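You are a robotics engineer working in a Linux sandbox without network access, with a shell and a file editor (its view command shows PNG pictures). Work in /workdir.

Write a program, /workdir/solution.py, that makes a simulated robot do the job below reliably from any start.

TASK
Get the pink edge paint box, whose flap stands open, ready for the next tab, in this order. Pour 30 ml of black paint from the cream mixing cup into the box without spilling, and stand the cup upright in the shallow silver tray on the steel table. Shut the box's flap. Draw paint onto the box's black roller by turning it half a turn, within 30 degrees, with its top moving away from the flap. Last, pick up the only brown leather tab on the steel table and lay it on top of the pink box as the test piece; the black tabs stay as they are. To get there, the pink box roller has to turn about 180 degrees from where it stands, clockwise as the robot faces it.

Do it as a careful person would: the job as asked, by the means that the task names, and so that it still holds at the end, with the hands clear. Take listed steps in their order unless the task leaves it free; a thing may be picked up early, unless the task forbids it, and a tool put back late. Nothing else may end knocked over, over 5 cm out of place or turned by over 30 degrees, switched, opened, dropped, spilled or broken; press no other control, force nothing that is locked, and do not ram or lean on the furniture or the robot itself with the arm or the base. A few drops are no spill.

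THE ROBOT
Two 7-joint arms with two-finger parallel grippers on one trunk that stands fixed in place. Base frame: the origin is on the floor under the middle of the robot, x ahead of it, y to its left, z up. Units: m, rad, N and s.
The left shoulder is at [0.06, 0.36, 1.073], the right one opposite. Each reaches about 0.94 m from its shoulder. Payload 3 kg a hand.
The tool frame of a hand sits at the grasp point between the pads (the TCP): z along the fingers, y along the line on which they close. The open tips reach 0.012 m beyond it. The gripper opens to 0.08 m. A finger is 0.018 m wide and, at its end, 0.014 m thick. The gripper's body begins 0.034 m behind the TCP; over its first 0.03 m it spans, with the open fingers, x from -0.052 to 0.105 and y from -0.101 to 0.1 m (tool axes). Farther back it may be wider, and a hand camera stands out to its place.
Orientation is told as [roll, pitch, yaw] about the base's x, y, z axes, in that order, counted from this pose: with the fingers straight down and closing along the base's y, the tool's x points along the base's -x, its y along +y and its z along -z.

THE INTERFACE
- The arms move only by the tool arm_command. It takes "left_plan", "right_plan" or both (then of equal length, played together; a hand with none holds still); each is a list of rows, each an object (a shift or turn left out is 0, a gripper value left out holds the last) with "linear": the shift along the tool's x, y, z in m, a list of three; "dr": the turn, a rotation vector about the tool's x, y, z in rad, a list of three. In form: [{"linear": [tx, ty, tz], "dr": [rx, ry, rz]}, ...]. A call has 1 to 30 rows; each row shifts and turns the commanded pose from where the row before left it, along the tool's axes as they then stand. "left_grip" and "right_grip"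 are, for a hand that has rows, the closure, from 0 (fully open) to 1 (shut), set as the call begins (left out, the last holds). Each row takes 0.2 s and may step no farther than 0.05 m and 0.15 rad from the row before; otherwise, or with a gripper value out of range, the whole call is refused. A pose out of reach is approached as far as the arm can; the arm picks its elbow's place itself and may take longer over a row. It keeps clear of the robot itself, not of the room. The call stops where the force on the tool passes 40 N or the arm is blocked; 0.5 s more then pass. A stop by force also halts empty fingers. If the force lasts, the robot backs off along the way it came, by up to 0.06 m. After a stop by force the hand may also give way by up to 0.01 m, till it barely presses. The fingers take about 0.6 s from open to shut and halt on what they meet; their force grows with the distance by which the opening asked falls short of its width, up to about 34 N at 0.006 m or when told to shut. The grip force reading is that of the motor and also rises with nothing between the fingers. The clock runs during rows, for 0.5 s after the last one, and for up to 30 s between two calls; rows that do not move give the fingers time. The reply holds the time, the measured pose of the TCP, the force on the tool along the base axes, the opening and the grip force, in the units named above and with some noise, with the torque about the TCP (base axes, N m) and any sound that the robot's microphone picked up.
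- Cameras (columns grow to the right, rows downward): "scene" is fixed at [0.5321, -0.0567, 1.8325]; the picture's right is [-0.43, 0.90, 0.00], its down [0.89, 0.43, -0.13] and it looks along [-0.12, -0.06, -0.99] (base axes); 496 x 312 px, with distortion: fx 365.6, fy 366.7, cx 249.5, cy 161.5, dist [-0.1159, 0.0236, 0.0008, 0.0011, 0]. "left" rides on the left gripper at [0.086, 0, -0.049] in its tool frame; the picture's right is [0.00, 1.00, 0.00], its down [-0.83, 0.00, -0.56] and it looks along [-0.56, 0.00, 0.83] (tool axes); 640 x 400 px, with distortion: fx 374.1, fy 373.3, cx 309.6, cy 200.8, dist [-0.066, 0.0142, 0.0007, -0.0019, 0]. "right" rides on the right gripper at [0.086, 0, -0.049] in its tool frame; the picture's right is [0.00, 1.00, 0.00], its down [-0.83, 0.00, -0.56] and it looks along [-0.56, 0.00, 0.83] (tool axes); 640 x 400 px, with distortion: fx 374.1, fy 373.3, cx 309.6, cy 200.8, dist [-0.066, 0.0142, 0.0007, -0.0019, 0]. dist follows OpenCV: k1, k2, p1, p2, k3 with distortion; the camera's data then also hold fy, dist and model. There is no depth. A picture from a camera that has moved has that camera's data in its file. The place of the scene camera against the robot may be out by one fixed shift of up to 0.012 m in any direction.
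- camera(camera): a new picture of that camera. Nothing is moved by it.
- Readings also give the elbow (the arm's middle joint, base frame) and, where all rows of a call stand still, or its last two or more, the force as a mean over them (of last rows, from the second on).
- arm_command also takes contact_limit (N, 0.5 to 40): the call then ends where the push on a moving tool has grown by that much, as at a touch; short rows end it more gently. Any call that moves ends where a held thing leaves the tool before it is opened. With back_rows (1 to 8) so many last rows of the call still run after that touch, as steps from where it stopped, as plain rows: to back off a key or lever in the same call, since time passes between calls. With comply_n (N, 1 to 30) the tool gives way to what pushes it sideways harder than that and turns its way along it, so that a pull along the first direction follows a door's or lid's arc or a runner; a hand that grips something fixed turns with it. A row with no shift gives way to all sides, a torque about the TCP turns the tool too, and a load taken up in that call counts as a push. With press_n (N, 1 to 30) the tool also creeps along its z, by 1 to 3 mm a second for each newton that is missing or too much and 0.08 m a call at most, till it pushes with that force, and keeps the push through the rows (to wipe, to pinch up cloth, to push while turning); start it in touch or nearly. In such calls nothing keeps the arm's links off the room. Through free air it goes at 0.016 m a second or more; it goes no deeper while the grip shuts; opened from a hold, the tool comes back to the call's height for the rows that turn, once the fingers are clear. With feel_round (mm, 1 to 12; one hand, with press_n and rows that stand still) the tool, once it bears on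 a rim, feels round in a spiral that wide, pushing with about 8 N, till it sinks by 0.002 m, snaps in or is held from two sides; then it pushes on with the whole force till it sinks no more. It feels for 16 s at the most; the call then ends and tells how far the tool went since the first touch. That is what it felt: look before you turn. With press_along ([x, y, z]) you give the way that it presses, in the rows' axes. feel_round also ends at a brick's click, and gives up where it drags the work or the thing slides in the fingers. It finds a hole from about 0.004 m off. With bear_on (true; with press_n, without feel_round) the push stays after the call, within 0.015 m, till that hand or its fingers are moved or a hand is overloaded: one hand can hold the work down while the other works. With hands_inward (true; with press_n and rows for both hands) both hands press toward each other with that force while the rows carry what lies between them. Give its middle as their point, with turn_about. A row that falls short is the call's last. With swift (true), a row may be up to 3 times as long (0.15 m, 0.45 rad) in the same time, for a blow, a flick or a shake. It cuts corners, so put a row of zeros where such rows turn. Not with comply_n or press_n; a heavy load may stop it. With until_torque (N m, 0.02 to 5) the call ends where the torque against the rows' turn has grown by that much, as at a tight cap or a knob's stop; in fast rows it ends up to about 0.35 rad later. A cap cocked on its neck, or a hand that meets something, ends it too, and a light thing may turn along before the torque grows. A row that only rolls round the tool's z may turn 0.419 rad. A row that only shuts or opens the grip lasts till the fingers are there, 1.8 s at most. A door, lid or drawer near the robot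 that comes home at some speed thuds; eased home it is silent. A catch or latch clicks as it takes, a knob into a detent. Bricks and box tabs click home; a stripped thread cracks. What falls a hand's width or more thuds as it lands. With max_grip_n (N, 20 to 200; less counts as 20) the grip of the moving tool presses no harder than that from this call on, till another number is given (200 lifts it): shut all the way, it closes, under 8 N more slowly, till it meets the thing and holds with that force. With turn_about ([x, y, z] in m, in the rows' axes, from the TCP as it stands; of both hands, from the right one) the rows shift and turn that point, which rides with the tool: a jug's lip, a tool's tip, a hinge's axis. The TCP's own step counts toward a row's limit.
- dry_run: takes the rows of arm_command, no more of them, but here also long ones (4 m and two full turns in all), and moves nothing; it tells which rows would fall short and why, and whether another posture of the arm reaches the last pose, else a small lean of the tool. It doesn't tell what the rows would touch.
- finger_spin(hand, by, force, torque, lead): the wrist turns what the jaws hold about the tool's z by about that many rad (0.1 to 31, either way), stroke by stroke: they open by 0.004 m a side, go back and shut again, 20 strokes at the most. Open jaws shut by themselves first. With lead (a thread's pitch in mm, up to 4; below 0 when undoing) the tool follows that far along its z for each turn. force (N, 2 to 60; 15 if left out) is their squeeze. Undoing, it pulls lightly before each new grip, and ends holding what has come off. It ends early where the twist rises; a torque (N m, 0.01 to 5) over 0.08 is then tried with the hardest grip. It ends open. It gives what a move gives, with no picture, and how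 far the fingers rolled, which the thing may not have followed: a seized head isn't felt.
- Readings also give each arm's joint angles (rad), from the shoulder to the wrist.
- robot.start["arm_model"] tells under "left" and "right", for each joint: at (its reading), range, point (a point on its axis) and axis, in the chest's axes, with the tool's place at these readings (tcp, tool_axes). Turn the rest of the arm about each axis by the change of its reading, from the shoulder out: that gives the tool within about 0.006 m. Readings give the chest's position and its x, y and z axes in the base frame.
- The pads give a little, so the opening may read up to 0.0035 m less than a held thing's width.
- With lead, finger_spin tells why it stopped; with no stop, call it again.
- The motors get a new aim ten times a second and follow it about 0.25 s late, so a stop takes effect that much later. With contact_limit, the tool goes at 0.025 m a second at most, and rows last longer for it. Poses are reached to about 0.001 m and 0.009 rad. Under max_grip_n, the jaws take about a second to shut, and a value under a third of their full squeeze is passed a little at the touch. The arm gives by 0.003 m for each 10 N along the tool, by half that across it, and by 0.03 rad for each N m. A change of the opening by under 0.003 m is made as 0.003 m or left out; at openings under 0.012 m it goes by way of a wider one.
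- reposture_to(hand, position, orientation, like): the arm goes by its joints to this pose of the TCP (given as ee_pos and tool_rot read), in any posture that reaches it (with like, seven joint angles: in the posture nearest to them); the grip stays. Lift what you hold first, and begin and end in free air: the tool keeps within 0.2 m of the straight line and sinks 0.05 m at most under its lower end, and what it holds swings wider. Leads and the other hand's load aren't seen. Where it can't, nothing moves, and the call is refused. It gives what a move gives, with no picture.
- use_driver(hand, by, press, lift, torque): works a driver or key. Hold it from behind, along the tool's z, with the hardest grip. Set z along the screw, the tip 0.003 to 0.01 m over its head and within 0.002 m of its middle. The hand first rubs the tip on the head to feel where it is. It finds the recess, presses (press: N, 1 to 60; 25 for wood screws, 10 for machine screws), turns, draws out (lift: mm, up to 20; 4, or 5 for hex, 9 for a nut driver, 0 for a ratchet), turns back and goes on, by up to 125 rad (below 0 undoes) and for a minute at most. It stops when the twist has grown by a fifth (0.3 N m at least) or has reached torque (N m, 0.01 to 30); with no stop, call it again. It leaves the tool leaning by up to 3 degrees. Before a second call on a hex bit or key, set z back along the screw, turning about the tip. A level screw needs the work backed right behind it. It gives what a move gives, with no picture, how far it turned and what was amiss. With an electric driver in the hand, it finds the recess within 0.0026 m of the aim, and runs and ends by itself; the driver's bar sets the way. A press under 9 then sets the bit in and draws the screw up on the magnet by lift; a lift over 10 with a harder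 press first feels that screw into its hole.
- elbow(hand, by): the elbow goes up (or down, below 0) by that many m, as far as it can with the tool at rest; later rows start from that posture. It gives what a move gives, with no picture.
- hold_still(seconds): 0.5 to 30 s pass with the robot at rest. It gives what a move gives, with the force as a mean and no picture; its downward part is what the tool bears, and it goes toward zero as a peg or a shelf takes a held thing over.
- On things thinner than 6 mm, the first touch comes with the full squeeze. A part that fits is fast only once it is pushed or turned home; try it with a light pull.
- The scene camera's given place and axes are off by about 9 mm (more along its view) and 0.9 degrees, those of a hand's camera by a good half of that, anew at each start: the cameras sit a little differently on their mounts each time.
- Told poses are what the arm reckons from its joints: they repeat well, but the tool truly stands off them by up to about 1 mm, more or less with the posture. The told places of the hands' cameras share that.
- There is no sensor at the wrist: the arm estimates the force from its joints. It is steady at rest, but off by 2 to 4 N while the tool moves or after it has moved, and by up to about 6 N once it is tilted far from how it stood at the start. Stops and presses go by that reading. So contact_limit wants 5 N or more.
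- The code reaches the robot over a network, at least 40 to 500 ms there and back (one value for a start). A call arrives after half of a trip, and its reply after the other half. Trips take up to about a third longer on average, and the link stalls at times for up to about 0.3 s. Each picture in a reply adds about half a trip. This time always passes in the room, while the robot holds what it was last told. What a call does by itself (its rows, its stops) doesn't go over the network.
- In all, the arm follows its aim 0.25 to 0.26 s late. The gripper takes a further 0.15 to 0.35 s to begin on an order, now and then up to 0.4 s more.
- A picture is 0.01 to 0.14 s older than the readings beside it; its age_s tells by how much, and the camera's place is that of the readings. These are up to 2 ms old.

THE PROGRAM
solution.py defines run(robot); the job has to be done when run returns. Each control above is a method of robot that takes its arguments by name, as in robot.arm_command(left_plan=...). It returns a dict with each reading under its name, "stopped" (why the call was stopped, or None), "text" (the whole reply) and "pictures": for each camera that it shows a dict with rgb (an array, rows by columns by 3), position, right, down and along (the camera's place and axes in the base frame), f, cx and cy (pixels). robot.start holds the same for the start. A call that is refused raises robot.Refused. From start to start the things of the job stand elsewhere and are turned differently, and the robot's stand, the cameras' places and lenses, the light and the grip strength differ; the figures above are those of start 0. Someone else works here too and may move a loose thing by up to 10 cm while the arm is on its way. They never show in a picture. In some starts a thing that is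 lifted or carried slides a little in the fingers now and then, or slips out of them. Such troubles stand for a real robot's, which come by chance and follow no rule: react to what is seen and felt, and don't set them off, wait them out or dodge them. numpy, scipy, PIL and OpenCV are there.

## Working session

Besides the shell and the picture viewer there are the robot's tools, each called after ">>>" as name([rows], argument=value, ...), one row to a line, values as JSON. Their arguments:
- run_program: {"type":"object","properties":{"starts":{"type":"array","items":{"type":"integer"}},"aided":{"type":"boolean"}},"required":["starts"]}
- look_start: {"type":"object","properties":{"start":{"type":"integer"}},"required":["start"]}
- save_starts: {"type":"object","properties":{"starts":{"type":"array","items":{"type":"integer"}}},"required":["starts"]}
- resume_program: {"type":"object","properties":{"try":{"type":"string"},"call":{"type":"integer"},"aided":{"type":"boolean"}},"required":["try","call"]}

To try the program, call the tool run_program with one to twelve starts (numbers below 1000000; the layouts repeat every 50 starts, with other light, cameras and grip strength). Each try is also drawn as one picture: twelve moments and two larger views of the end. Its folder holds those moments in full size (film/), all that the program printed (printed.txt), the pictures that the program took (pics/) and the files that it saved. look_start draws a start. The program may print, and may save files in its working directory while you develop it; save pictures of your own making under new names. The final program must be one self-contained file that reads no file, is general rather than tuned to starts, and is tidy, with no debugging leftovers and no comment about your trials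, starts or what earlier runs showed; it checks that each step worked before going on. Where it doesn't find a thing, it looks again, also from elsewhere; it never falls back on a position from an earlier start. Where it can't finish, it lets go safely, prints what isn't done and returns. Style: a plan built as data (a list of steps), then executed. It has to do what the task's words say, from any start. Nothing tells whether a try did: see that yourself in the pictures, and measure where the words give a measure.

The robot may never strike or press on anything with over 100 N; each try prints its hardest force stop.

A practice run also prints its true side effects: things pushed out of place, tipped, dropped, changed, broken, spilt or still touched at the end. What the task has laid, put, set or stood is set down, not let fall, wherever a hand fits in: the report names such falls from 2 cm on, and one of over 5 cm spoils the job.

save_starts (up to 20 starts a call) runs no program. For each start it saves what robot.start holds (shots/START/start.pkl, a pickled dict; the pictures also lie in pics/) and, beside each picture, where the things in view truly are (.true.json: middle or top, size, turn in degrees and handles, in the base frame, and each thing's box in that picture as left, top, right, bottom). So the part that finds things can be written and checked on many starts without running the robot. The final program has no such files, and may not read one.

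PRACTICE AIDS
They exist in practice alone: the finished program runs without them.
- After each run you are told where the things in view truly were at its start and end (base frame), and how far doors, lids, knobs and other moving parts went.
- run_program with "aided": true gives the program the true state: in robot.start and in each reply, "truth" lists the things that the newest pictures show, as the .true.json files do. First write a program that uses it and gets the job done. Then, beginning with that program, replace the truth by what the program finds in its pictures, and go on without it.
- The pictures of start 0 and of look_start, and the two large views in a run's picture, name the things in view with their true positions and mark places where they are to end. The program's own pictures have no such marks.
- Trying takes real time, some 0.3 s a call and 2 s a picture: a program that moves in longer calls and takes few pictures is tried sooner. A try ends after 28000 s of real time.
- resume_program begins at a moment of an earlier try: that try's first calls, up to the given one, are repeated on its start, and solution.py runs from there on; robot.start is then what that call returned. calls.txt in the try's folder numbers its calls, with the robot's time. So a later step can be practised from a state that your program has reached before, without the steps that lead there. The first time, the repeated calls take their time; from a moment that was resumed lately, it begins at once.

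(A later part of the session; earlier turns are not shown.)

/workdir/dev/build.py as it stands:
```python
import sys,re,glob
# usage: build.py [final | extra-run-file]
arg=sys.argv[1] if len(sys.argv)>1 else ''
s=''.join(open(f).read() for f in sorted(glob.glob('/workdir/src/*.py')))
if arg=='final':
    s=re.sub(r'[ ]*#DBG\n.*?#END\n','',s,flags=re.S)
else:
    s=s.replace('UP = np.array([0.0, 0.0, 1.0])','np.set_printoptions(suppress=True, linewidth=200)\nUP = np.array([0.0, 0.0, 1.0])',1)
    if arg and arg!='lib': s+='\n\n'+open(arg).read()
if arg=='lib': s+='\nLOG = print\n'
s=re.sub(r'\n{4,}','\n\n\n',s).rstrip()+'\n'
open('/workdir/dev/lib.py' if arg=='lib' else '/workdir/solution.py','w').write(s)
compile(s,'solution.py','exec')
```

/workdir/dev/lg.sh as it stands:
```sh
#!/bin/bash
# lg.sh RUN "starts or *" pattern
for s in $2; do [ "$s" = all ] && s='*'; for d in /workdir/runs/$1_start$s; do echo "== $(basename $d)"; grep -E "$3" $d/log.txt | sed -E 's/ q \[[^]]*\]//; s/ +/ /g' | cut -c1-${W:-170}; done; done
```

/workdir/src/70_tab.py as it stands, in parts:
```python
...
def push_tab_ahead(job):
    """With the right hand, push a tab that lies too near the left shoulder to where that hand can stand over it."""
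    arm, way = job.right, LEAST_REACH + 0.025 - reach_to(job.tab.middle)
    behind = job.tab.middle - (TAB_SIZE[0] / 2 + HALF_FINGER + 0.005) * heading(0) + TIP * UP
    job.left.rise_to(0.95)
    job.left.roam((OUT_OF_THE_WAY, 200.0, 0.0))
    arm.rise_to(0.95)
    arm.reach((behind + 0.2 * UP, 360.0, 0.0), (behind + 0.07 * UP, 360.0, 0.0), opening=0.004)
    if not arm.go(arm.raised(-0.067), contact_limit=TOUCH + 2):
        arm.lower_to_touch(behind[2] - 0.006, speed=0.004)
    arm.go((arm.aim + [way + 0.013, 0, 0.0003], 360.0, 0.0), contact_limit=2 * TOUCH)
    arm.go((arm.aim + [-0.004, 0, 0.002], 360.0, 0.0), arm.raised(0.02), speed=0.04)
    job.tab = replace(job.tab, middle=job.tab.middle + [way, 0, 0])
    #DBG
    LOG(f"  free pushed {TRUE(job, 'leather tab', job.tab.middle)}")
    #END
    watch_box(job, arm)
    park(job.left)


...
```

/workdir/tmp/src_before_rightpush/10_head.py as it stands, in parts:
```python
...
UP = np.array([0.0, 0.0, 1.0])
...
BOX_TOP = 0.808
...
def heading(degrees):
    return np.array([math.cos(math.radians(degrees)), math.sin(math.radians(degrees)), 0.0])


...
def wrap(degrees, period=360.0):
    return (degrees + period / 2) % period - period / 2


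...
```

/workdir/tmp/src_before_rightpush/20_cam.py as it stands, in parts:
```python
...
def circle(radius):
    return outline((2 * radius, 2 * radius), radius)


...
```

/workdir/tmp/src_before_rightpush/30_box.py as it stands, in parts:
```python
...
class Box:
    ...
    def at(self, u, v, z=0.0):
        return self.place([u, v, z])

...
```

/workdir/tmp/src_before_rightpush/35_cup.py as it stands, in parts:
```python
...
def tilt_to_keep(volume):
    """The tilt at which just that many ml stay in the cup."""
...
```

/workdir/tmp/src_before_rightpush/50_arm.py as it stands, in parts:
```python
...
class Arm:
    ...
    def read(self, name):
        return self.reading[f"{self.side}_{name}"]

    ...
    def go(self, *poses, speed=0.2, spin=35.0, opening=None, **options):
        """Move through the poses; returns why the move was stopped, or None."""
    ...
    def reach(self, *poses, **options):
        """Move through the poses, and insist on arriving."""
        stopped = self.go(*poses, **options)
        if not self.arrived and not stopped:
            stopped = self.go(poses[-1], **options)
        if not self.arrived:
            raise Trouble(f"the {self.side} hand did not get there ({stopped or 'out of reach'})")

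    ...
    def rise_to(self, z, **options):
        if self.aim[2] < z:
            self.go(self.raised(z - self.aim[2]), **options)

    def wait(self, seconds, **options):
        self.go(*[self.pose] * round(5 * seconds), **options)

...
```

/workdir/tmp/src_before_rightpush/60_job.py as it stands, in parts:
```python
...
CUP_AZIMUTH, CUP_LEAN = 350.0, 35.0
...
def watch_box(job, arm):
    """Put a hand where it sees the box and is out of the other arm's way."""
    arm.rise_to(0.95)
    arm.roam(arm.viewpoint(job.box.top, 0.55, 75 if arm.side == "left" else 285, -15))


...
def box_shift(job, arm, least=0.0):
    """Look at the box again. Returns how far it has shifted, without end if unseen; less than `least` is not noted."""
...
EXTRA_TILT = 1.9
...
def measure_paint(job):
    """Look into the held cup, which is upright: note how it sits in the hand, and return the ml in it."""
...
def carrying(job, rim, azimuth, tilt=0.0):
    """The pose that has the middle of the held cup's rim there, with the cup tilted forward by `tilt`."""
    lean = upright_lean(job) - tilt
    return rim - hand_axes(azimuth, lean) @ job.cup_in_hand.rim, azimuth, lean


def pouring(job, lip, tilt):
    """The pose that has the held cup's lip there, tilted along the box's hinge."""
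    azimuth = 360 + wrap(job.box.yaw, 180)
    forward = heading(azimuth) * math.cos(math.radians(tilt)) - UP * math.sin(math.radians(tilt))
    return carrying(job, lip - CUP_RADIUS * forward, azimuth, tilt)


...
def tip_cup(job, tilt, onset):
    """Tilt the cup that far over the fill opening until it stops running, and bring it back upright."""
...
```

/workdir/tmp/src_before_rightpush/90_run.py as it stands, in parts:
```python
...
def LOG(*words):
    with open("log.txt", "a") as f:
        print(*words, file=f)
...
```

>>> run_program(starts=[18,118,168], aided=true)

```text
start 18: the program ran to its end; ended at 116 s after 70 calls; force stops 0; side effects: none; picture: runs/053_start18/film.png
truly, at the start (base frame, m): mixing cup middle [0.552, -0.252, 0.795], turned 5.0 degrees; edge paint box middle [0.26, -0.194, 0.788], turned -95.0 degrees; drying tray middle [0.835, -0.236, 0.758], turned 163.0 degrees; pink paint box flap middle [0.26, -0.195, 0.838], turned to 115.0 degrees (shut 0.0, open 115.0); pink box roller middle [0.258, -0.224, 0.794], turned to 0.0 degrees (shut 0.0, open 360.0); leather tab middle [0.279, 0.332, 0.751], turned 95.0 degrees; leather tab middle [0.527, -0.015, 0.762], turned 18.0 degrees; leather tab middle [0.539, -0.011, 0.761], turned 20.0 degrees; leather tab middle [0.541, -0.027, 0.759], turned -39.0 degrees; leather tab middle [0.561, -0.031, 0.762], turned -12.0 degrees; leather tab middle [0.552, -0.004, 0.76], turned -21.0 degrees; leather tab middle [0.539, 0.019, 0.759], turned -7.0 degrees; leather tab middle [0.511, 0.001, 0.757], turned -78.0 degrees; leather tab middle [0.547, -0.015, 0.757], turned 45.0 degrees; leather tab middle [0.518, -0.039, 0.757], turned 41.0 degrees; leather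 tab middle [0.514, -0.033, 0.755], turned -33.0 degrees
truly, at the end (base frame, m): mixing cup middle [0.552, -0.252, 0.795], turned 5.0 degrees; edge paint box middle [0.261, -0.194, 0.788], turned -95.0 degrees; drying tray middle [0.835, -0.236, 0.758], turned 163.0 degrees; pink paint box flap middle [0.264, -0.152, 0.807], turned to -0.0 degrees (shut 0.0, open 115.0); pink box roller middle [0.258, -0.224, 0.794], turned to 0.0 degrees (shut 0.0, open 360.0); leather tab middle [0.264, -0.169, 0.809], turned -5.0 degrees; wiping rag middle [0.336, 0.143, 0.76], its own corners [[0.257, 0.187, 0.759], [0.262, 0.091, 0.762], [0.41, 0.07, 0.757], [0.402, 0.163, 0.76]], 39% lying open
truly, parts that move: pink paint box flap turns from 0 (shut) to 115 (open) degrees: 115 at the start, -0 to 115 on the way, -0 at the end; pink box roller turns from 0 (shut) to 360 (open) degrees: 0 at the start, 0 to 0 on the way, 0 at the end
Done.

start 118: the program ran to its end; ended at 134 s after 77 calls; force stops 0; side effects: none; picture: runs/053_start118/film.png
truly, at the start (base frame, m): mixing cup middle [0.552, -0.252, 0.795], turned 5.0 degrees; edge paint box middle [0.26, -0.194, 0.788], turned -95.0 degrees; drying tray middle [0.835, -0.236, 0.758], turned 163.0 degrees; pink paint box flap middle [0.26, -0.195, 0.838], turned to 115.0 degrees (shut 0.0, open 115.0); pink box roller middle [0.258, -0.224, 0.794], turned to 0.0 degrees (shut 0.0, open 360.0); leather tab middle [0.279, 0.332, 0.751], turned 95.0 degrees; leather tab middle [0.527, -0.015, 0.762], turned 18.0 degrees; leather tab middle [0.539, -0.011, 0.761], turned 20.0 degrees; leather tab middle [0.471, -0.056, 0.757], turned 57.0 degrees; leather tab middle [0.479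, -0.018, 0.755], turned 1.0 degrees; leather tab middle [0.518, -0.039, 0.757], turned 41.0 degrees; leather tab middle [0.511, 0.001, 0.757], turned -78.0 degrees; leather tab middle [0.449, -0.069, 0.76], turned 13.0 degrees; leather tab middle [0.447, -0.041, 0.757], turned -40.0 degrees; leather tab middle [0.501, -0.078, 0.759], turned -5.0 degrees; leather tab middle [0.501, -0.033, 0.754], turned -62.0 degrees
truly, at the end (base frame, m): mixing cup middle [0.552, -0.252, 0.795], turned 5.0 degrees; edge paint box middle [0.261, -0.194, 0.788], turned -95.0 degrees; drying tray middle [0.835, -0.236, 0.758], turned 163.0 degrees; pink paint box flap middle [0.264, -0.152, 0.807], turned to -0.0 degrees (shut 0.0, open 115.0); pink box roller middle [0.258, -0.224, 0.794], turned to 0.0 degrees (shut 0.0, open 360.0); leather tab middle [0.264, -0.167, 0.809], turned -2.0 degrees; wiping rag middle [0.336, 0.143, 0.76], its own corners [[0.257, 0.187, 0.759], [0.262, 0.091, 0.762], [0.41, 0.07, 0.757], [0.402, 0.163, 0.76]], 39% lying open
truly, parts that move: pink paint box flap turns from 0 (shut) to 115 (open) degrees: 115 at the start, -0 to 115 on the way, -0 at the end; pink box roller turns from 0 (shut) to 360 (open) degrees: 0 at the start, 0 to 0 on the way, 0 at the end
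Done.

start 168: the program ran to its end; ended at 116 s after 63 calls; force stops 0; side effects: none; picture: runs/053_start168/film.png
truly, at the start (base frame, m): mixing cup middle [0.552, -0.252, 0.795], turned 5.0 degrees; edge paint box middle [0.26, -0.194, 0.788], turned -95.0 degrees; drying tray middle [0.835, -0.236, 0.758], turned 163.0 degrees; pink paint box flap middle [0.26, -0.195, 0.838], turned to 115.0 degrees (shut 0.0, open 115.0); pink box roller middle [0.258, -0.224, 0.794], turned to 0.0 degrees (shut 0.0, open 360.0); leather tab middle [0.279, 0.332, 0.751], turned 95.0 degrees; leather tab middle [0.527, -0.015, 0.762], turned 18.0 degrees; leather tab middle [0.539, -0.011, 0.761], turned 20.0 degrees; leather tab middle [0.561, -0.031, 0.762], turned -12.0 degrees; leather tab middle [0.552, -0.004, 0.76], turned -21.0 degrees; leather tab middle [0.541, -0.027, 0.759], turned -39.0 degrees; leather tab middle [0.539, 0.019, 0.759], turned -7.0 degrees; leather tab middle [0.511, 0.001, 0.757], turned -78.0 degrees; leather tab middle [0.547, -0.015, 0.757], turned 45.0 degrees; leather tab middle [0.518, -0.039, 0.757], turned 41.0 degrees; leather tab middle [0.562, -0.063, 0.763], turned 19.0 degrees
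truly, at the end (base frame, m): mixing cup middle [0.552, -0.252, 0.795], turned 5.0 degrees; edge paint box middle [0.261, -0.194, 0.788], turned -95.0 degrees; drying tray middle [0.835, -0.236, 0.758], turned 163.0 degrees; pink paint box flap middle [0.264, -0.152, 0.807], turned to -0.0 degrees (shut 0.0, open 115.0); pink box roller middle [0.258, -0.224, 0.794], turned to 0.1 degrees (shut 0.0, open 360.0); leather tab middle [0.263, -0.169, 0.809], turned -4.0 degrees; wiping rag middle [0.336, 0.143, 0.76], its own corners [[0.257, 0.187, 0.759], [0.262, 0.091, 0.762], [0.41, 0.07, 0.757], [0.402, 0.163, 0.76]], 39% lying open
truly, parts that move: pink paint box flap turns from 0 (shut) to 115 (open) degrees: 115 at the start, -0 to 115 on the way, -0 at the end; pink box roller turns from 0 (shut) to 360 (open) degrees: 0 at the start, 0 to 0.1 on the way, 0.1 at the end
Done.
```

```bash
cd /workdir; W=150 dev/lg.sh 053 all "MISS None|UNWIND|pinch|free|laid"; for r in 038 041 043; do grep -h "poured" runs/${r}_start*/log.txt | head -0; done; for d in runs/043_start* runs/041_start*; do echo "$(basename $d): $(grep poured $d/log.txt | sed -E 's/ *poured ([0-9.-]+) of ([0-9.]+), wanted ([0-9.-]+), lag ([0-9.-]+) next ([0-9.-]+)/\1(w\3 l\4)/' | tr '\n' ' ') full $(grep -m1 poured $d/log.txt | sed -E 's/.* of ([0-9.]+),.*/\1/')"; done
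```

```text
== 053_start118
r t=60.5 [0.2498 0.3317 0.834 ] az 360 ln 0.0 err [ 0.1 -7.3 128.5] 0.7 F [-3.7, -1.7, -0.8] op 0.0038 MISS None
 free pushed TRUE err [ 0.2 -1.3 1. ] yaw 91.0 tilt 0
 pinch tips 0.7506 aside 0.0 lying 0.0 ends [1.4 5.2] opening 0.0301 TRUE err [ 4.5 0. -4.4] yaw 90.0 tilt 7
 pinch tips 0.7506 aside 0.001 lying -0.6 ends [1.7 3.6] opening 0.0304 TRUE err [ 4.9 -0.3 -1.7] yaw 90.0 tilt 3
 pinch tips 0.7506 aside -0.001 lying 0.2 ends [5. 5.3] opening 0.0304 TRUE err [ 4.8 -0.8 -5.8] yaw 90.0 tilt 2
 laid TRUE err [-0.6 -0.7 1. ] yaw -2.0 tilt 0
== 053_start168
r t=58.0 [0.2486 0.3323 0.834 ] az 360 ln 0.0 err [ 0.8 0.9 127.5] 0.3 F [-0.8, 0.1, -1.9] op 0.0041 MISS None
 free pushed TRUE err [-1.8 0.3 1. ] yaw 89.0 tilt 0
 pinch tips 0.7504 aside 0.0 lying -0.5 ends [2.5 3.1] opening 0.0305 TRUE err [ 3.3 0.1 -3.9] yaw 89.0 tilt 2
 laid TRUE err [-0.3 0.5 1. ] yaw -4.0 tilt 0
== 053_start18
r t=55.6 [0.2493 0.3323 0.834 ] az 360 ln 0.0 err [ -0.4 0.2 129.8] 0.3 F [-2.1, 1.2, -1.1] op 0.0036 MISS None
 free pushed TRUE err [-1.7 0.3 1. ] yaw 87.0 tilt 0
 pinch tips 0.7508 aside 0.0 lying -0.6 ends [3.3 6.8] opening 0.0302 TRUE err [ 3.2 -0.6 -4.7] yaw 86.0 tilt 7
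 pinch tips 0.7508 aside 0.001 lying -0.1 ends [2.6 4.7] opening 0.0302 TRUE err [ 2.5 0.1 -3. ] yaw 86.0 tilt 6
 laid TRUE err [0.4 1.1 1. ] yaw -5.0 tilt 0
043_start76: 22.58(w24.00 l2.23) 30.34(w28.40 l1.57)  full 79.7
043_start85: 21.76(w24.00 l2.42) 31.43(w28.40 l1.38)  full 79.8
043_start87: 25.28(w24.00 l1.60) 28.74(w28.40 l1.70)  full 79.3
043_start88: 24.31(w24.00 l1.83) 27.94(w28.40 l1.98) 28.25(w28.40 l1.95) 29.06(w28.40 l2.07)  full 81.1
043_start91: 22.98(w24.00 l2.14) 29.23(w28.40 l1.80)  full 80.0
043_start92: 25.68(w24.00 l1.51) 26.11(w28.40 l2.28) 28.56(w28.40 l2.22)  full 80.0
043_start93: 25.83(w24.00 l1.47) 30.52(w28.40 l1.22)  full 78.8
043_start94: 24.33(w24.00 l1.82) 29.91(w28.40 l1.51)  full 79.6
043_start95: 24.56(w24.00 l1.77) 26.66(w28.40 l2.26) 27.99(w28.40 l2.11) 28.52(w28.40 l2.02)  full 80.0
043_start96: 22.48(w24.00 l2.25) 29.46(w28.40 l1.79)  full 80.3
043_start97: 24.14(w24.00 l1.87) 28.55(w28.40 l1.85)  full 79.4
043_start98: 23.58(w24.00 l2.00) 26.60(w28.40 l2.36) 27.80(w28.40 l2.25) 28.03(w28.40 l2.25) 30.48(w28.40 l2.00)  full 80.5
041_start21: 22.26(w24.00 l2.30) 26.90(w28.40 l2.42) 27.75(w28.40 l2.36) 33.68(w28.40 l1.29)  full 80.0
041_start4: 25.28(w24.00 l1.60) 25.55(w28.40 l2.46) 27.91(w28.40 l2.47) 28.32(w28.40 l2.42)  full 78.4
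041_start75: 22.43(w24.00 l2.26) 26.97(w28.40 l2.38) 26.63(w28.40 l2.60) 27.25(w28.40 l2.92) 29.73(w28.40 l2.74)  full 80.5
041_start76: 23.72(w24.00 l1.97) 29.15(w28.40 l1.75)  full 79.6
041_start77: 24.79(w24.00 l1.72) 25.58(w28.40 l2.50) 28.19(w28.40 l2.44) 28.12(w28.40 l2.48) 29.29(w28.40 l2.53)  full 79.3
041_start78: 22.64(w24.00 l2.22) 25.39(w28.40 l2.74) 27.10(w28.40 l2.63) 28.35(w28.40 l2.45)  full 78.3
041_start79: 24.81(w24.00 l1.71) 30.48(w28.40 l1.32)  full 79.7
041_start80: 25.62(w24.00 l1.52) 26.71(w28.40 l2.15) 27.10(w28.40 l2.22) 27.85(w28.40 l2.46) 28.72(w28.40 l2.61)  full 80.1
041_start81: 23.07(w24.00 l2.12) 28.04(w28.40 l2.07) 28.50(w28.40 l2.00)  full 79.5
041_start83: 23.28(w24.00 l2.07) 25.30(w28.40 l2.70) 31.78(w28.40 l1.45)  full 80.2
041_start85: 22.13(w24.00 l2.33) 26.68(w28.40 l2.48) 27.36(w28.40 l2.49) 29.25(w28.40 l2.43)  full 78.4
041_start86: 22.69(w24.00 l2.20) 27.77(w28.40 l2.17) 29.27(w28.40 l1.87)  full 79.9
```

View /workdir/runs/053_start168/film.png

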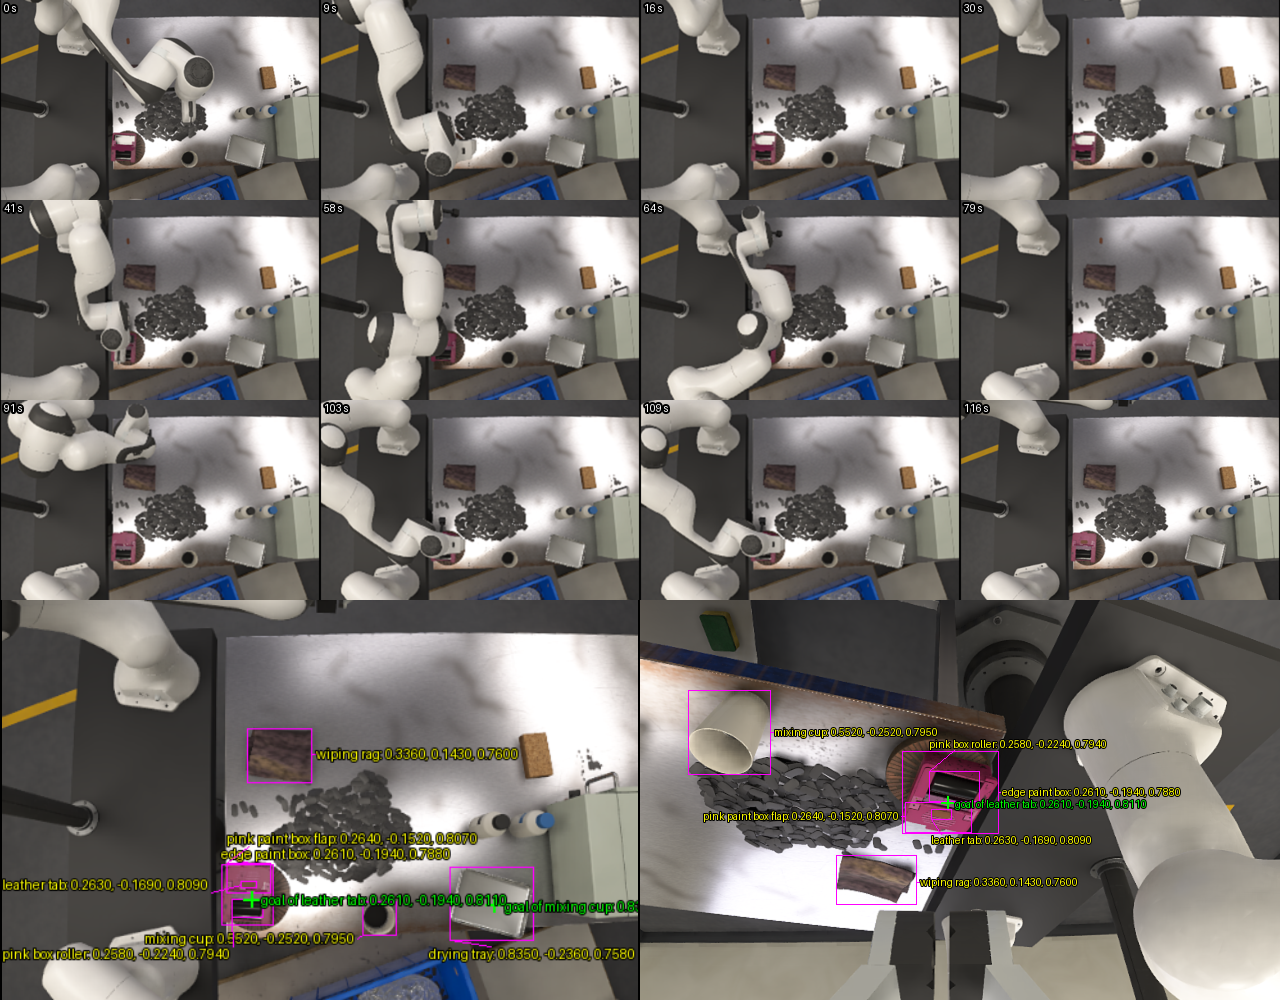

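```bash
cd /workdir; sed -i 's/arm.reach((behind + 0.2 \* UP, 360.0, 0.0)/arm.reach((behind + [0.1, 0, 0.2], 360.0, 0.0)/' src/70_tab.py; python - <<'E'
import glob,re,numpy as np
rows=[]
for d in sorted(glob.glob('/workdir/runs/04[13]_start*')+glob.glob('/workdir/runs/038_start*')):
    try: L=open(d+'/log.txt').read().split('\n')
    except: continue
    prev=0;k=0
    for i,l in enumerate(L):
        m=re.search(r'tilt ([\d.]+) measured ([-\d.]+) onset ([\d.]+)(.*)',l)
        if m: t=[float(x) for x in m.groups()[:3]]; tr=re.search(r'tilt ([\d.]+)$',m.group(4))
        m=re.search(r'poured ([-\d.]+) of ([\d.]+), wanted ([\d.]+), lag ([-\d.]+)',l)
        if m:
            p,f,w,lag=map(float,m.groups())
            rows.append((d.split('/')[-1],k,t[0],t[1],p-prev,p,lag,lag+t[1],tr and float(tr.group(1))))
            prev=p;k+=1
for r in rows: print(r[0],r[1],*[f'{x:6.2f}' for x in r[2:8]],r[8])
a=np.array([r[1:8] for r in rows])
ok=a[:,3]>1.5
print('lag sd',a[ok,5].std(),'corrected sd',a[ok,6].std(),'dev sd',a[ok,2].std(),np.corrcoef(a[ok,2],a[ok,5])[0,1])
E
```

```text
038_start50 0  67.79   0.14  26.61  26.61   1.29   1.43 None
038_start50 1  68.80   0.24   1.03  27.64   2.05   2.29 None
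038_start50 2  68.96   0.27   0.83  28.47   2.01   2.28 None
038_start50 3  69.34   0.04   1.18  29.65   2.11   2.15 None
038_start51 0  67.53   0.25  27.78  27.78   1.01   1.26 None
038_start51 1  68.37   0.04   0.20  27.98   1.81   1.85 None
038_start51 2  68.80   0.20   0.70  28.68   2.07   2.27 None
038_start52 0  67.51   0.16  23.97  23.97   1.91   2.07 None
038_start52 1  68.76  -0.00   3.25  27.22   2.40   2.40 None
038_start52 2  68.96   0.17   0.60  27.82   2.45   2.62 None
038_start52 3  69.40  -0.04   0.84  28.66   2.70   2.66 None
038_start54 0  67.68  -0.30  20.34  20.34   2.74   2.44 None
038_start54 1  69.29   0.25   7.56  27.90   2.60   2.85 None
038_start54 2  69.43  -0.10   1.04  28.94   2.48   2.38 None
038_start59 0  67.80   0.03  24.92  24.92   1.69   1.72 None
038_start59 1  68.97  -0.07   1.72  26.64   2.45   2.38 None
038_start59 2  69.23   0.22   4.21  30.85   1.69   1.91 None
038_start65 0  67.76   0.23  24.15  24.15   1.87   2.10 None
038_start65 1  69.01  -0.31   1.91  26.06   2.66   2.35 None
038_start65 2  69.32   0.10   6.90  32.96   1.30   1.40 None
038_start67 0  67.82  -0.13  23.73  23.73   1.96   1.83 None
038_start67 1  69.10  -0.17   3.25  26.98   2.48   2.31 None
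038_start67 2  69.32   0.03   2.92  29.90   2.00   2.03 None
038_start69 0  67.84   0.12  22.94  22.94   2.15   2.27 None
038_start69 1  69.19  -0.07   6.49  29.43   1.97   1.90 None
038_start70 0  67.78   0.16  26.16  26.16   1.39   1.55 None
038_start70 1  68.83   0.19   1.47  27.63   2.10   2.29 None
038_start70 2  68.99   0.23   1.84  29.47   1.82   2.05 None
038_start71 0  67.52   0.20  22.02  22.02   2.36   2.56 None
038_start71 1  68.94   0.19   4.70  26.72   2.69   2.88 None
038_start71 2  69.19  -0.01   2.13  28.85   2.43   2.42 None
038_start72 0  67.57   0.18  23.77  23.77   1.95   2.13 None
038_start72 1  68.84  -0.10   8.78  32.55   1.13   1.03 None
038_start73 0  67.52   0.03  22.67  22.67   2.21   2.24 None
038_start73 1  68.89  -0.13   9.05  31.72   1.44   1.31 None
041_start21 0  67.56   0.09  22.26  22.26   2.30   2.39 None
041_start21 1  68.76   0.08   4.64  26.90   2.42   2.50 None
041_start21 2  68.90  -0.07   0.85  27.75   2.36   2.29 None
041_start21 3  69.26   0.24   5.93  33.68   1.29   1.53 None
041_start4 0  67.94  -0.00  25.28  25.28   1.60   1.60 None
041_start4 1  68.86  -0.17   0.27  25.55   2.46   2.29 None
041_start4 2  69.43   0.01   2.36  27.91   2.47   2.48 None
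041_start4 3  69.48   0.08   0.41  28.32   2.42   2.50 None
041_start75 0  67.46  -0.11  22.43  22.43   2.26   2.15 None
041_start75 1  68.63   0.06   4.54  26.97   2.38   2.44 None
041_start75 2  68.77  -0.14  -0.34  26.63   2.60   2.46 None
041_start75 3  69.23  -0.21   0.62  27.25   2.92   2.71 None
041_start75 4  69.64   0.10   2.48  29.73   2.74   2.84 None
041_start76 0  67.66  -0.05  23.72  23.72   1.97   1.92 None
041_start76 1  68.72  -0.14   5.43  29.15   1.75   1.61 None
041_start77 0  67.73   0.14  24.79  24.79   1.72   1.86 None
041_start77 1  68.70  -0.04   0.79  25.58   2.50   2.46 None
041_start77 2  69.26  -0.17   2.61  28.19   2.44   2.27 None
041_start77 3  69.28  -0.12  -0.07  28.12   2.48   2.36 None
041_start77 4  69.61  -0.13   1.17  29.29   2.53   2.40 None
041_start78 0  67.98   0.24  22.64  22.64   2.22   2.46 None
041_start78 1  69.15   0.25   2.75  25.39   2.74   2.99 None
041_start78 2  69.44  -0.02   1.71  27.10   2.63   2.61 None
041_start78 3  69.56   0.08   1.25  28.35   2.45   2.53 None
041_start79 0  67.64   0.04  24.81  24.81   1.71   1.75 None
041_start79 1  68.60   0.10   5.67  30.48   1.32   1.42 None
041_start80 0  67.55  -0.07  25.62  25.62   1.52   1.45 None
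041_start80 1  68.43   0.22   1.09  26.71   2.15   2.37 None
041_start80 2  68.59  -0.06   0.39  27.10   2.22   2.16 None
041_start80 3  69.01  -0.07   0.75  27.85   2.46   2.39 None
041_start80 4  69.37  -0.04   0.87  28.72   2.61   2.57 None
041_start81 0  67.68   0.06  23.07  23.07   2.12   2.18 None
041_start81 1  68.80   0.20   4.97  28.04   2.07   2.27 None
041_start81 2  68.83   0.07   0.46  28.50   2.00   2.07 None
041_start83 0  67.52   0.14  23.28  23.28   2.07   2.21 None
041_start83 1  68.62  -0.05   2.02  25.30   2.70   2.65 None
041_start83 2  68.91   0.19   6.48  31.78   1.45   1.64 None
041_start85 0  67.95   0.21  22.13  22.13   2.33   2.54 None
041_start85 1  69.17  -0.12   4.55  26.68   2.48   2.36 None
041_start85 2  69.34  -0.31   0.68  27.36   2.49   2.18 None
041_start85 3  69.74   0.14   1.89  29.25   2.43   2.57 None
041_start86 0  67.58  -0.01  22.69  22.69   2.20   2.19 None
041_start86 1  68.74   0.05   5.08  27.77   2.17   2.22 None
041_start86 2  68.80   0.02   1.50  29.27   1.87   1.89 None
043_start76 0  67.65  -0.10  22.58  22.58   2.23   2.13 None
043_start76 1  68.82   0.15   7.76  30.34   1.57   1.72 None
043_start85 0  67.63  -0.17  21.76  21.76   2.42   2.25 None
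043_start85 1  68.87  -0.02   9.67  31.43   1.38   1.36 None
043_start87 0  67.75   0.06  25.28  25.28   1.60   1.66 None
043_start87 1  68.66   0.18   3.46  28.74   1.70   1.88 None
043_start88 0  67.32   0.03  24.31  24.31   1.83   1.86 None
043_start88 1  68.32   0.07   3.63  27.94   1.98   2.05 None
043_start88 2  68.36   0.14   0.31  28.25   1.95   2.09 None
043_start88 3  68.68  -0.02   0.81  29.06   2.07   2.05 None
043_start91 0  67.57   0.26  22.98  22.98   2.14   2.40 None
043_start91 1  68.70   0.04   6.25  29.23   1.80   1.84 None
043_start92 0  67.56  -0.05  25.68  25.68   1.51   1.46 None
043_start92 1  68.44  -0.16   0.43  26.11   2.28   2.12 None
043_start92 2  68.95  -0.04   2.45  28.56   2.22   2.18 None
043_start93 0  67.86  -0.05  25.83  25.83   1.47   1.42 None
043_start93 1  68.73   0.10   4.69  30.52   1.22   1.32 None
043_start94 0  67.67  -0.16  24.33  24.33   1.82   1.66 None
043_start94 1  68.67  -0.05   5.58  29.91   1.51   1.46 None
043_start95 0  67.57   0.30  24.56  24.56   1.77   2.07 None
043_start95 1  68.55   0.17   2.10  26.66   2.26   2.43 None
043_start95 2  68.72  -0.08   1.33  27.99   2.11   2.03 None
043_start95 3  68.76  -0.02   0.53  28.52   2.02   2.00 None
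043_start96 0  67.51  -0.11  22.48  22.48   2.25   2.14 None
043_start96 1  68.68   0.05   6.98  29.46   1.79   1.84 None
043_start97 0  67.71  -0.04  24.14  24.14   1.87   1.83 None
043_start97 1  68.74  -0.15   4.41  28.55   1.85   1.70 None
043_start98 0  67.46  -0.02  23.58  23.58   2.00   1.98 None
043_start98 1  68.53   0.22   3.02  26.60   2.36   2.58 None
043_start98 2  68.70   0.02   1.20  27.80   2.25   2.27 None
043_start98 3  68.76   0.12   0.23  28.03   2.25   2.37 None
043_start98 4  69.09   0.02   2.45  30.48   2.00   2.02 None
lag sd 0.4338955059072022 corrected sd 0.4332654929044918 dev sd 0.1382421052600114 -0.16385746141404273
```

```bash
cd /workdir; for s in 041_start21 038_start72 038_start65; do echo == $s; sed -n '/STEP pour/,/STEP stand/p' runs/$s/log.txt | grep -E "held|tilt|poured|ln -3[0-9]" | sed -E 's/ q \[[^]]*\]//' | cut -c1-140; done; sed -n 1,122p src/35_cup.py | grep -n -A22 "def millilitres"
```

```text
== 041_start21
  held [ 9.2 -0.1 -8.1] lean 35.17 side -0.63 depth 55.78 ml 80.04 
r t=53.7 [ 0.4253 -0.0549  0.8864] az 355 ln -32.4 err [0.1 0.6 0.2] 0.3 F [3.1, -1.6, -0.7] op 0.0666 
r t=59.3 [ 0.4253 -0.0547  0.8865] az 355 ln -32.4 err [-0.   0.3  0.1] 0.3 F [3.1, -1.5, -0.8] op 0.0666 
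  tilt 67.56 measured 0.09 onset 60.40 
  held [12.   0.2 -7.1] lean 34.85 side -1.24 depth 64.11 ml 57.79 
  poured 22.26 of 80.0, wanted 24.00, lag 2.30 next 2.06
r t=82.9 [ 0.4242 -0.0545  0.8894] az 355 ln -33.9 err [ 0.  -0.3  0.2] 0.2 F [2.0, 0.6, -0.9] op 0.0666 
r t=88.5 [ 0.4242 -0.0546  0.8895] az 355 ln -33.9 err [-0.1  0.   1. ] 0.2 F [2.6, 1.0, -1.4] op 0.0666 
  tilt 68.76 measured 0.08 onset 65.26 
  held [12.4  0.2 -7.1] lean 34.56 side -1.24 depth 65.90 ml 53.14 
  poured 26.90 of 80.0, wanted 28.40, lag 2.42 next 2.20
r t=112.2 [ 0.424  -0.0545  0.8897] az 355 ln -34.3 err [ 0.  -0.   0.4] 0.2 F [3.3, 0.2, 0.1] op 0.0666 
r t=117.8 [ 0.424  -0.0545  0.8899] az 355 ln -34.3 err [ 0.  -0.   0.2] 0.2 F [3.4, 0.1, 0.2] op 0.0666 
  tilt 68.90 measured -0.07 onset 66.34 
  held [12.4  0.2 -7.3] lean 34.37 side -1.25 depth 66.23 ml 52.29 
  poured 27.75 of 80.0, wanted 28.40, lag 2.36 next 2.56
r t=141.9 [ 0.4241 -0.0544  0.8897] az 355 ln -34.9 err [-0.2 -0.3 -0.3] 0.2 F [3.6, -0.8, -0.5] op 0.0666 
r t=147.5 [ 0.424  -0.0545  0.8896] az 355 ln -34.9 err [-0.3  0.5  0.1] 0.3 F [3.8, -2.0, -1.2] op 0.0666 
  tilt 69.26 measured 0.24 onset 66.54 
  held [12.4  0.2 -7.3] lean 34.12 side -1.34 depth 68.55 ml 46.37 
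  poured 33.68 of 80.0, wanted 28.40, lag 1.29 next 1.77
== 038_start72
  held [ 6.9 -1.3 -8.5] lean 34.86 side 0.00 depth 55.80 ml 80.01 
r t=63.1 [ 0.3766 -0.1553  0.8849] az 356 ln -32.7 err [-0.2  0.4  0.5] 0.5 F [0.5, 0.0, -0.2] op 0.0662 
r t=69.0 [ 0.3765 -0.1551  0.8851] az 356 ln -32.7 err [-0.2  0.3  0.2] 0.3 F [0.3, 0.3, -0.5] op 0.0662 
  tilt 67.57 measured 0.18 onset 60.41 
  held [ 7.3 -1.3 -9. ] lean 34.53 side -0.06 depth 64.70 ml 56.23 
  poured 23.77 of 80.0, wanted 24.00, lag 1.95 next 1.92
r t=94.1 [ 0.3766 -0.1553  0.8853] az 356 ln -34.3 err [-0.1 -0.1 -0.1] 0.3 F [-0.4, 0.8, -2.6] op 0.0654 
r t=99.9 [ 0.3766 -0.1553  0.8852] az 356 ln -34.3 err [-0.1  0.  -0.2] 0.3 F [-0.5, 0.9, -2.6] op 0.0654 
  tilt 68.84 measured -0.10 onset 65.62 
  held [ 9.8 -1.2 -8.5] lean 34.92 side 1.24 depth 68.12 ml 47.45 
  poured 32.55 of 80.0, wanted 29.30, lag 1.13 next 1.61
== 038_start65
  held [ 7.3 -1.  -8.9] lean 34.59 side -0.70 depth 56.10 ml 79.17 
r t=70.9 [ 0.377  -0.1052  0.8849] az 356 ln -33.2 err [ 0.5 -0.6  1.2] 0.5 F [-0.3, 2.1, 0.2] op 0.0664 
r t=76.8 [ 0.3772 -0.1054  0.8854] az 356 ln -33.2 err [ 0.2 -0.4  0.4] 0.3 F [-0.7, 2.2, 1.1] op 0.0664 
  tilt 67.76 measured 0.23 onset 60.58 
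  held [ 7.  -0.9 -8.2] lean 34.77 side -0.66 depth 65.17 ml 55.03 
  poured 24.15 of 79.2, wanted 24.00, lag 1.87 next 1.89
r t=103.6 [ 0.3783 -0.1051  0.8858] az 356 ln -34.2 err [-0.9  0.3  0.2] 0.3 F [0.6, 0.2, 0.2] op 0.0664 
r t=109.5 [ 0.3779 -0.105   0.8859] az 356 ln -34.2 err [-0.5  0.3  0.1] 0.5 F [0.6, 0.3, 0.1] op 0.0664 
  tilt 69.01 measured -0.31 onset 65.90 
  held [ 7.1 -0.9 -8.3] lean 34.41 side -0.62 depth 65.91 ml 53.12 
  poured 26.06 of 79.2, wanted 29.30, lag 2.66 next 2.20
r t=136.6 [ 0.3783 -0.1051  0.8859] az 356 ln -34.9 err [-0.4 -0.1 -0. ] 0.3 F [-0.7, 0.4, -1.1] op 0.0664 
r t=142.6 [ 0.3781 -0.1051  0.8859] az 356 ln -34.9 err [-0.1 -0.1 -0.2] 0.1 F [-0.8, 1.3, -0.9] op 0.0664 
  tilt 69.32 measured 0.10 onset 66.35 
  held [ 7.1 -1.1 -8.2] lean 34.21 side -0.59 depth 68.61 ml 46.21 
  poured 32.96 of 79.2, wanted 29.30, lag 1.30 next 1.78
27:def millilitres(depth):
28-    """The paint in an upright cup that stands this far under the rim."""
29-    radii = CUP_RADIUS - CUP_WALL - CUP_TAPER * np.array([depth, CUP_HEIGHT - CUP_FLOOR])
30-    return 1e6 * math.pi * (radii[0] ** 3 - radii[1] ** 3) / (3 * CUP_TAPER)
31-
32-
33-def tilt_to_keep(volume):
34-    """The tilt at which just that many ml stay in the cup."""
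35-    depths = np.linspace(0, CUP_HEIGHT - CUP_FLOOR, 300)
36-    radii = CUP_RADIUS - CUP_WALL - CUP_TAPER * depths
37-
38-    def kept(tilt):
39-        chords = np.clip((radii[0] - depths / math.tan(math.radians(tilt))) / radii, -1, 1)
40-        return 1e6 * np.mean(radii ** 2 * (np.arccos(chords) - chords * np.sqrt(1 - chords ** 2))) * depths[-1]
41-
42-    return brentq(lambda tilt: kept(tilt) - np.clip(volume, 0.1, kept(1.0)), 1.0, 100.0)
43-
44-
45-def outward(ring):
46-    normals = ring - ring.mean(0)
47-    return normals / np.linalg.norm(normals, axis=1, keepdims=True)
48-
49-
```

```bash
cd /workdir; cat > dev/t_pourfit.py <<'E'
import glob,re,numpy as np,sys
rows=[]
for d in sorted(sum([glob.glob(f'/workdir/runs/{r}_start*') for r in sys.argv[1:]],[])):
    try: L=open(d+'/log.txt').read().split('\n')
    except: continue
    seq=[]
    for i,l in enumerate(L):
        m=re.search(r'held \[(.*)\] lean ([\d.]+) side ([-\d.]+)',l)
        if m: prevheld=held if 'held' in dir() else None; held=(float(m.group(2)),np.array(m.group(1).split(),float),float(m.group(3)))
        m=re.search(r'tilt ([\d.]+) measured ([-\d.]+)',l)
        if m: t,dev=map(float,m.groups()); hand=t+dev-held[0]; before=held
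        m=re.search(r'poured ([-\d.]+) of ([\d.]+), wanted ([\d.]+), lag ([-\d.]+)',l)
        if m: seq.append((t,t+dev,hand,float(m.group(1)),float(m.group(2)),np.linalg.norm(held[1]-before[1]),held[0]-before[0]))
    for k,(a,b) in enumerate(zip(seq,seq[1:])):
        rows.append((b[0]-a[0],b[1]-a[1],b[2]-a[2],b[3]-a[3],k,a[5],b[5],a[6],b[6]))
a=np.array(rows);np.set_printoptions(suppress=True,precision=2,linewidth=150)
for sel,name in ((a[:,4]==0,'first top-up'),(a[:,4]>0,'later')):
    for c,n in enumerate(('nominal','measured','hand')):
        p=np.polyfit(a[sel,c],a[sel,3],1); print(name,n,p,'sd',np.std(a[sel,3]-np.polyval(p,a[sel,c])).round(2))
import cv2
im=np.full((520,760,3),255,np.uint8)
for x in np.arange(0,2.01,.25): cv2.line(im,(int(100+300*x),0),(int(100+300*x),520),(220,220,220)); cv2.putText(im,f'{x}',(int(90+300*x),510),0,.4,(0,0,0))
for y in range(0,11): cv2.line(im,(0,460-45*y),(760,460-45*y),(220,220,220)); cv2.putText(im,f'{y}',(2,460-45*y),0,.4,(0,0,0))
for r in a: cv2.circle(im,(int(100+300*r[2]),int(460-45*r[3])),4,(255,0,0) if r[4]==0 else (0,0,255),-1)
cv2.imwrite('/workdir/tmp/pourfit.png',im)
E
python dev/t_pourfit.py 038 041 043
```

```text
first top-up nominal [ 8.82 -5.72] sd 2.07
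first top-up measured [ 5.22 -1.6 ] sd 2.13
first top-up hand [ 3.9  -0.22] sd 1.99
later nominal [3.8  0.69] sd 1.55
later measured [3.59 0.72] sd 1.33
later hand [2.18 0.48] sd 1.5
```

View /workdir/tmp/pourfit.png

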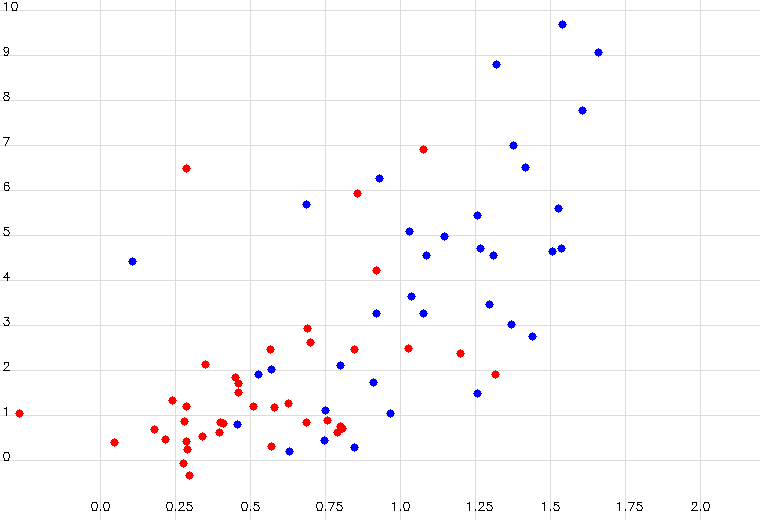

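```bash
cd /workdir; cat > dev/x_dip.py <<'E'

def dip_cup(job, onset, head, hold):
    def lip(ahead=0.0, above=0.0):
        return job.box.at(-0.012, 0.037, 0.047) + ahead * heading(wrap(job.box.yaw, 180)) + above * UP

    arm, start = job.right, job.right.pose
    dry = min(onset - 12, 50.0)
    for _ in range(4):
        arm.reach(pouring(job, lip(0.12, 0.11), min(dry, 35.0)), pouring(job, lip(0.05, 0.08), dry), speed=0.1, spin=18)
        if box_shift(job, job.left, 0.006) < 0.006:
            break
    arm.reach(pouring(job, lip(0.0, 0.03), dry), pouring(job, lip(0.0, 0.008), dry + 3), speed=0.06, spin=10)
    arm.reach(pouring(job, lip(), onset - 4), speed=0.03, spin=8)
    tilts = onset + np.r_[np.linspace(-4, head, 8)[1:], [head] * hold, np.linspace(head, -4, 6)[1:]]
    arm.go(*[pouring(job, lip(), t) for t in tilts], *[pouring(job, lip(0.0, 0.008), dry + 3)] * 6, spin=12)
    arm.reach(pouring(job, lip(0.0, 0.03), dry), pouring(job, lip(0.05, 0.08), dry),
              pouring(job, lip(0.12, 0.11), min(dry, 35.0)), start, speed=0.1, spin=18)


def dips(job):
    watch_box(job, job.left)
    arm = job.right
    arm.rise_to(BOX_TOP + 0.12, speed=0.08)
    rim = job.box.top + [0.0, 0.0, 0.14] + max(0.16, 0.52 - job.box.top[0]) * heading(0)
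    arm.reach(carrying(job, rim, CUP_AZIMUTH), speed=0.1, spin=10)
    arm.wait(1.0)
    full = left = measure_paint(job)
    tip_cup(job, tilt_to_keep(left - 16) + EXTRA_TILT, tilt_to_keep(left))
    arm.wait(3.0)
    left = measure_paint(job)
    for head, hold in SETS:
        if full - left > 45:
            break
        dip_cup(job, tilt_to_keep(left), head, hold)
        arm.wait(3.0)
        before, left = left, measure_paint(job)
        LOG(f"  dip head {head} hold {hold} from {before:.2f} dose {before - left:.2f}")

SETS = [(4.0, 2), (5.5, 0), (4.0, 6), (4.0, 2), (5.5, 0), (4.0, 6)]
PLAN = PLAN[:3] + [("dips", dips, 1)]
E
python dev/build.py dev/x_dip.py
```

```text
(no output)
```

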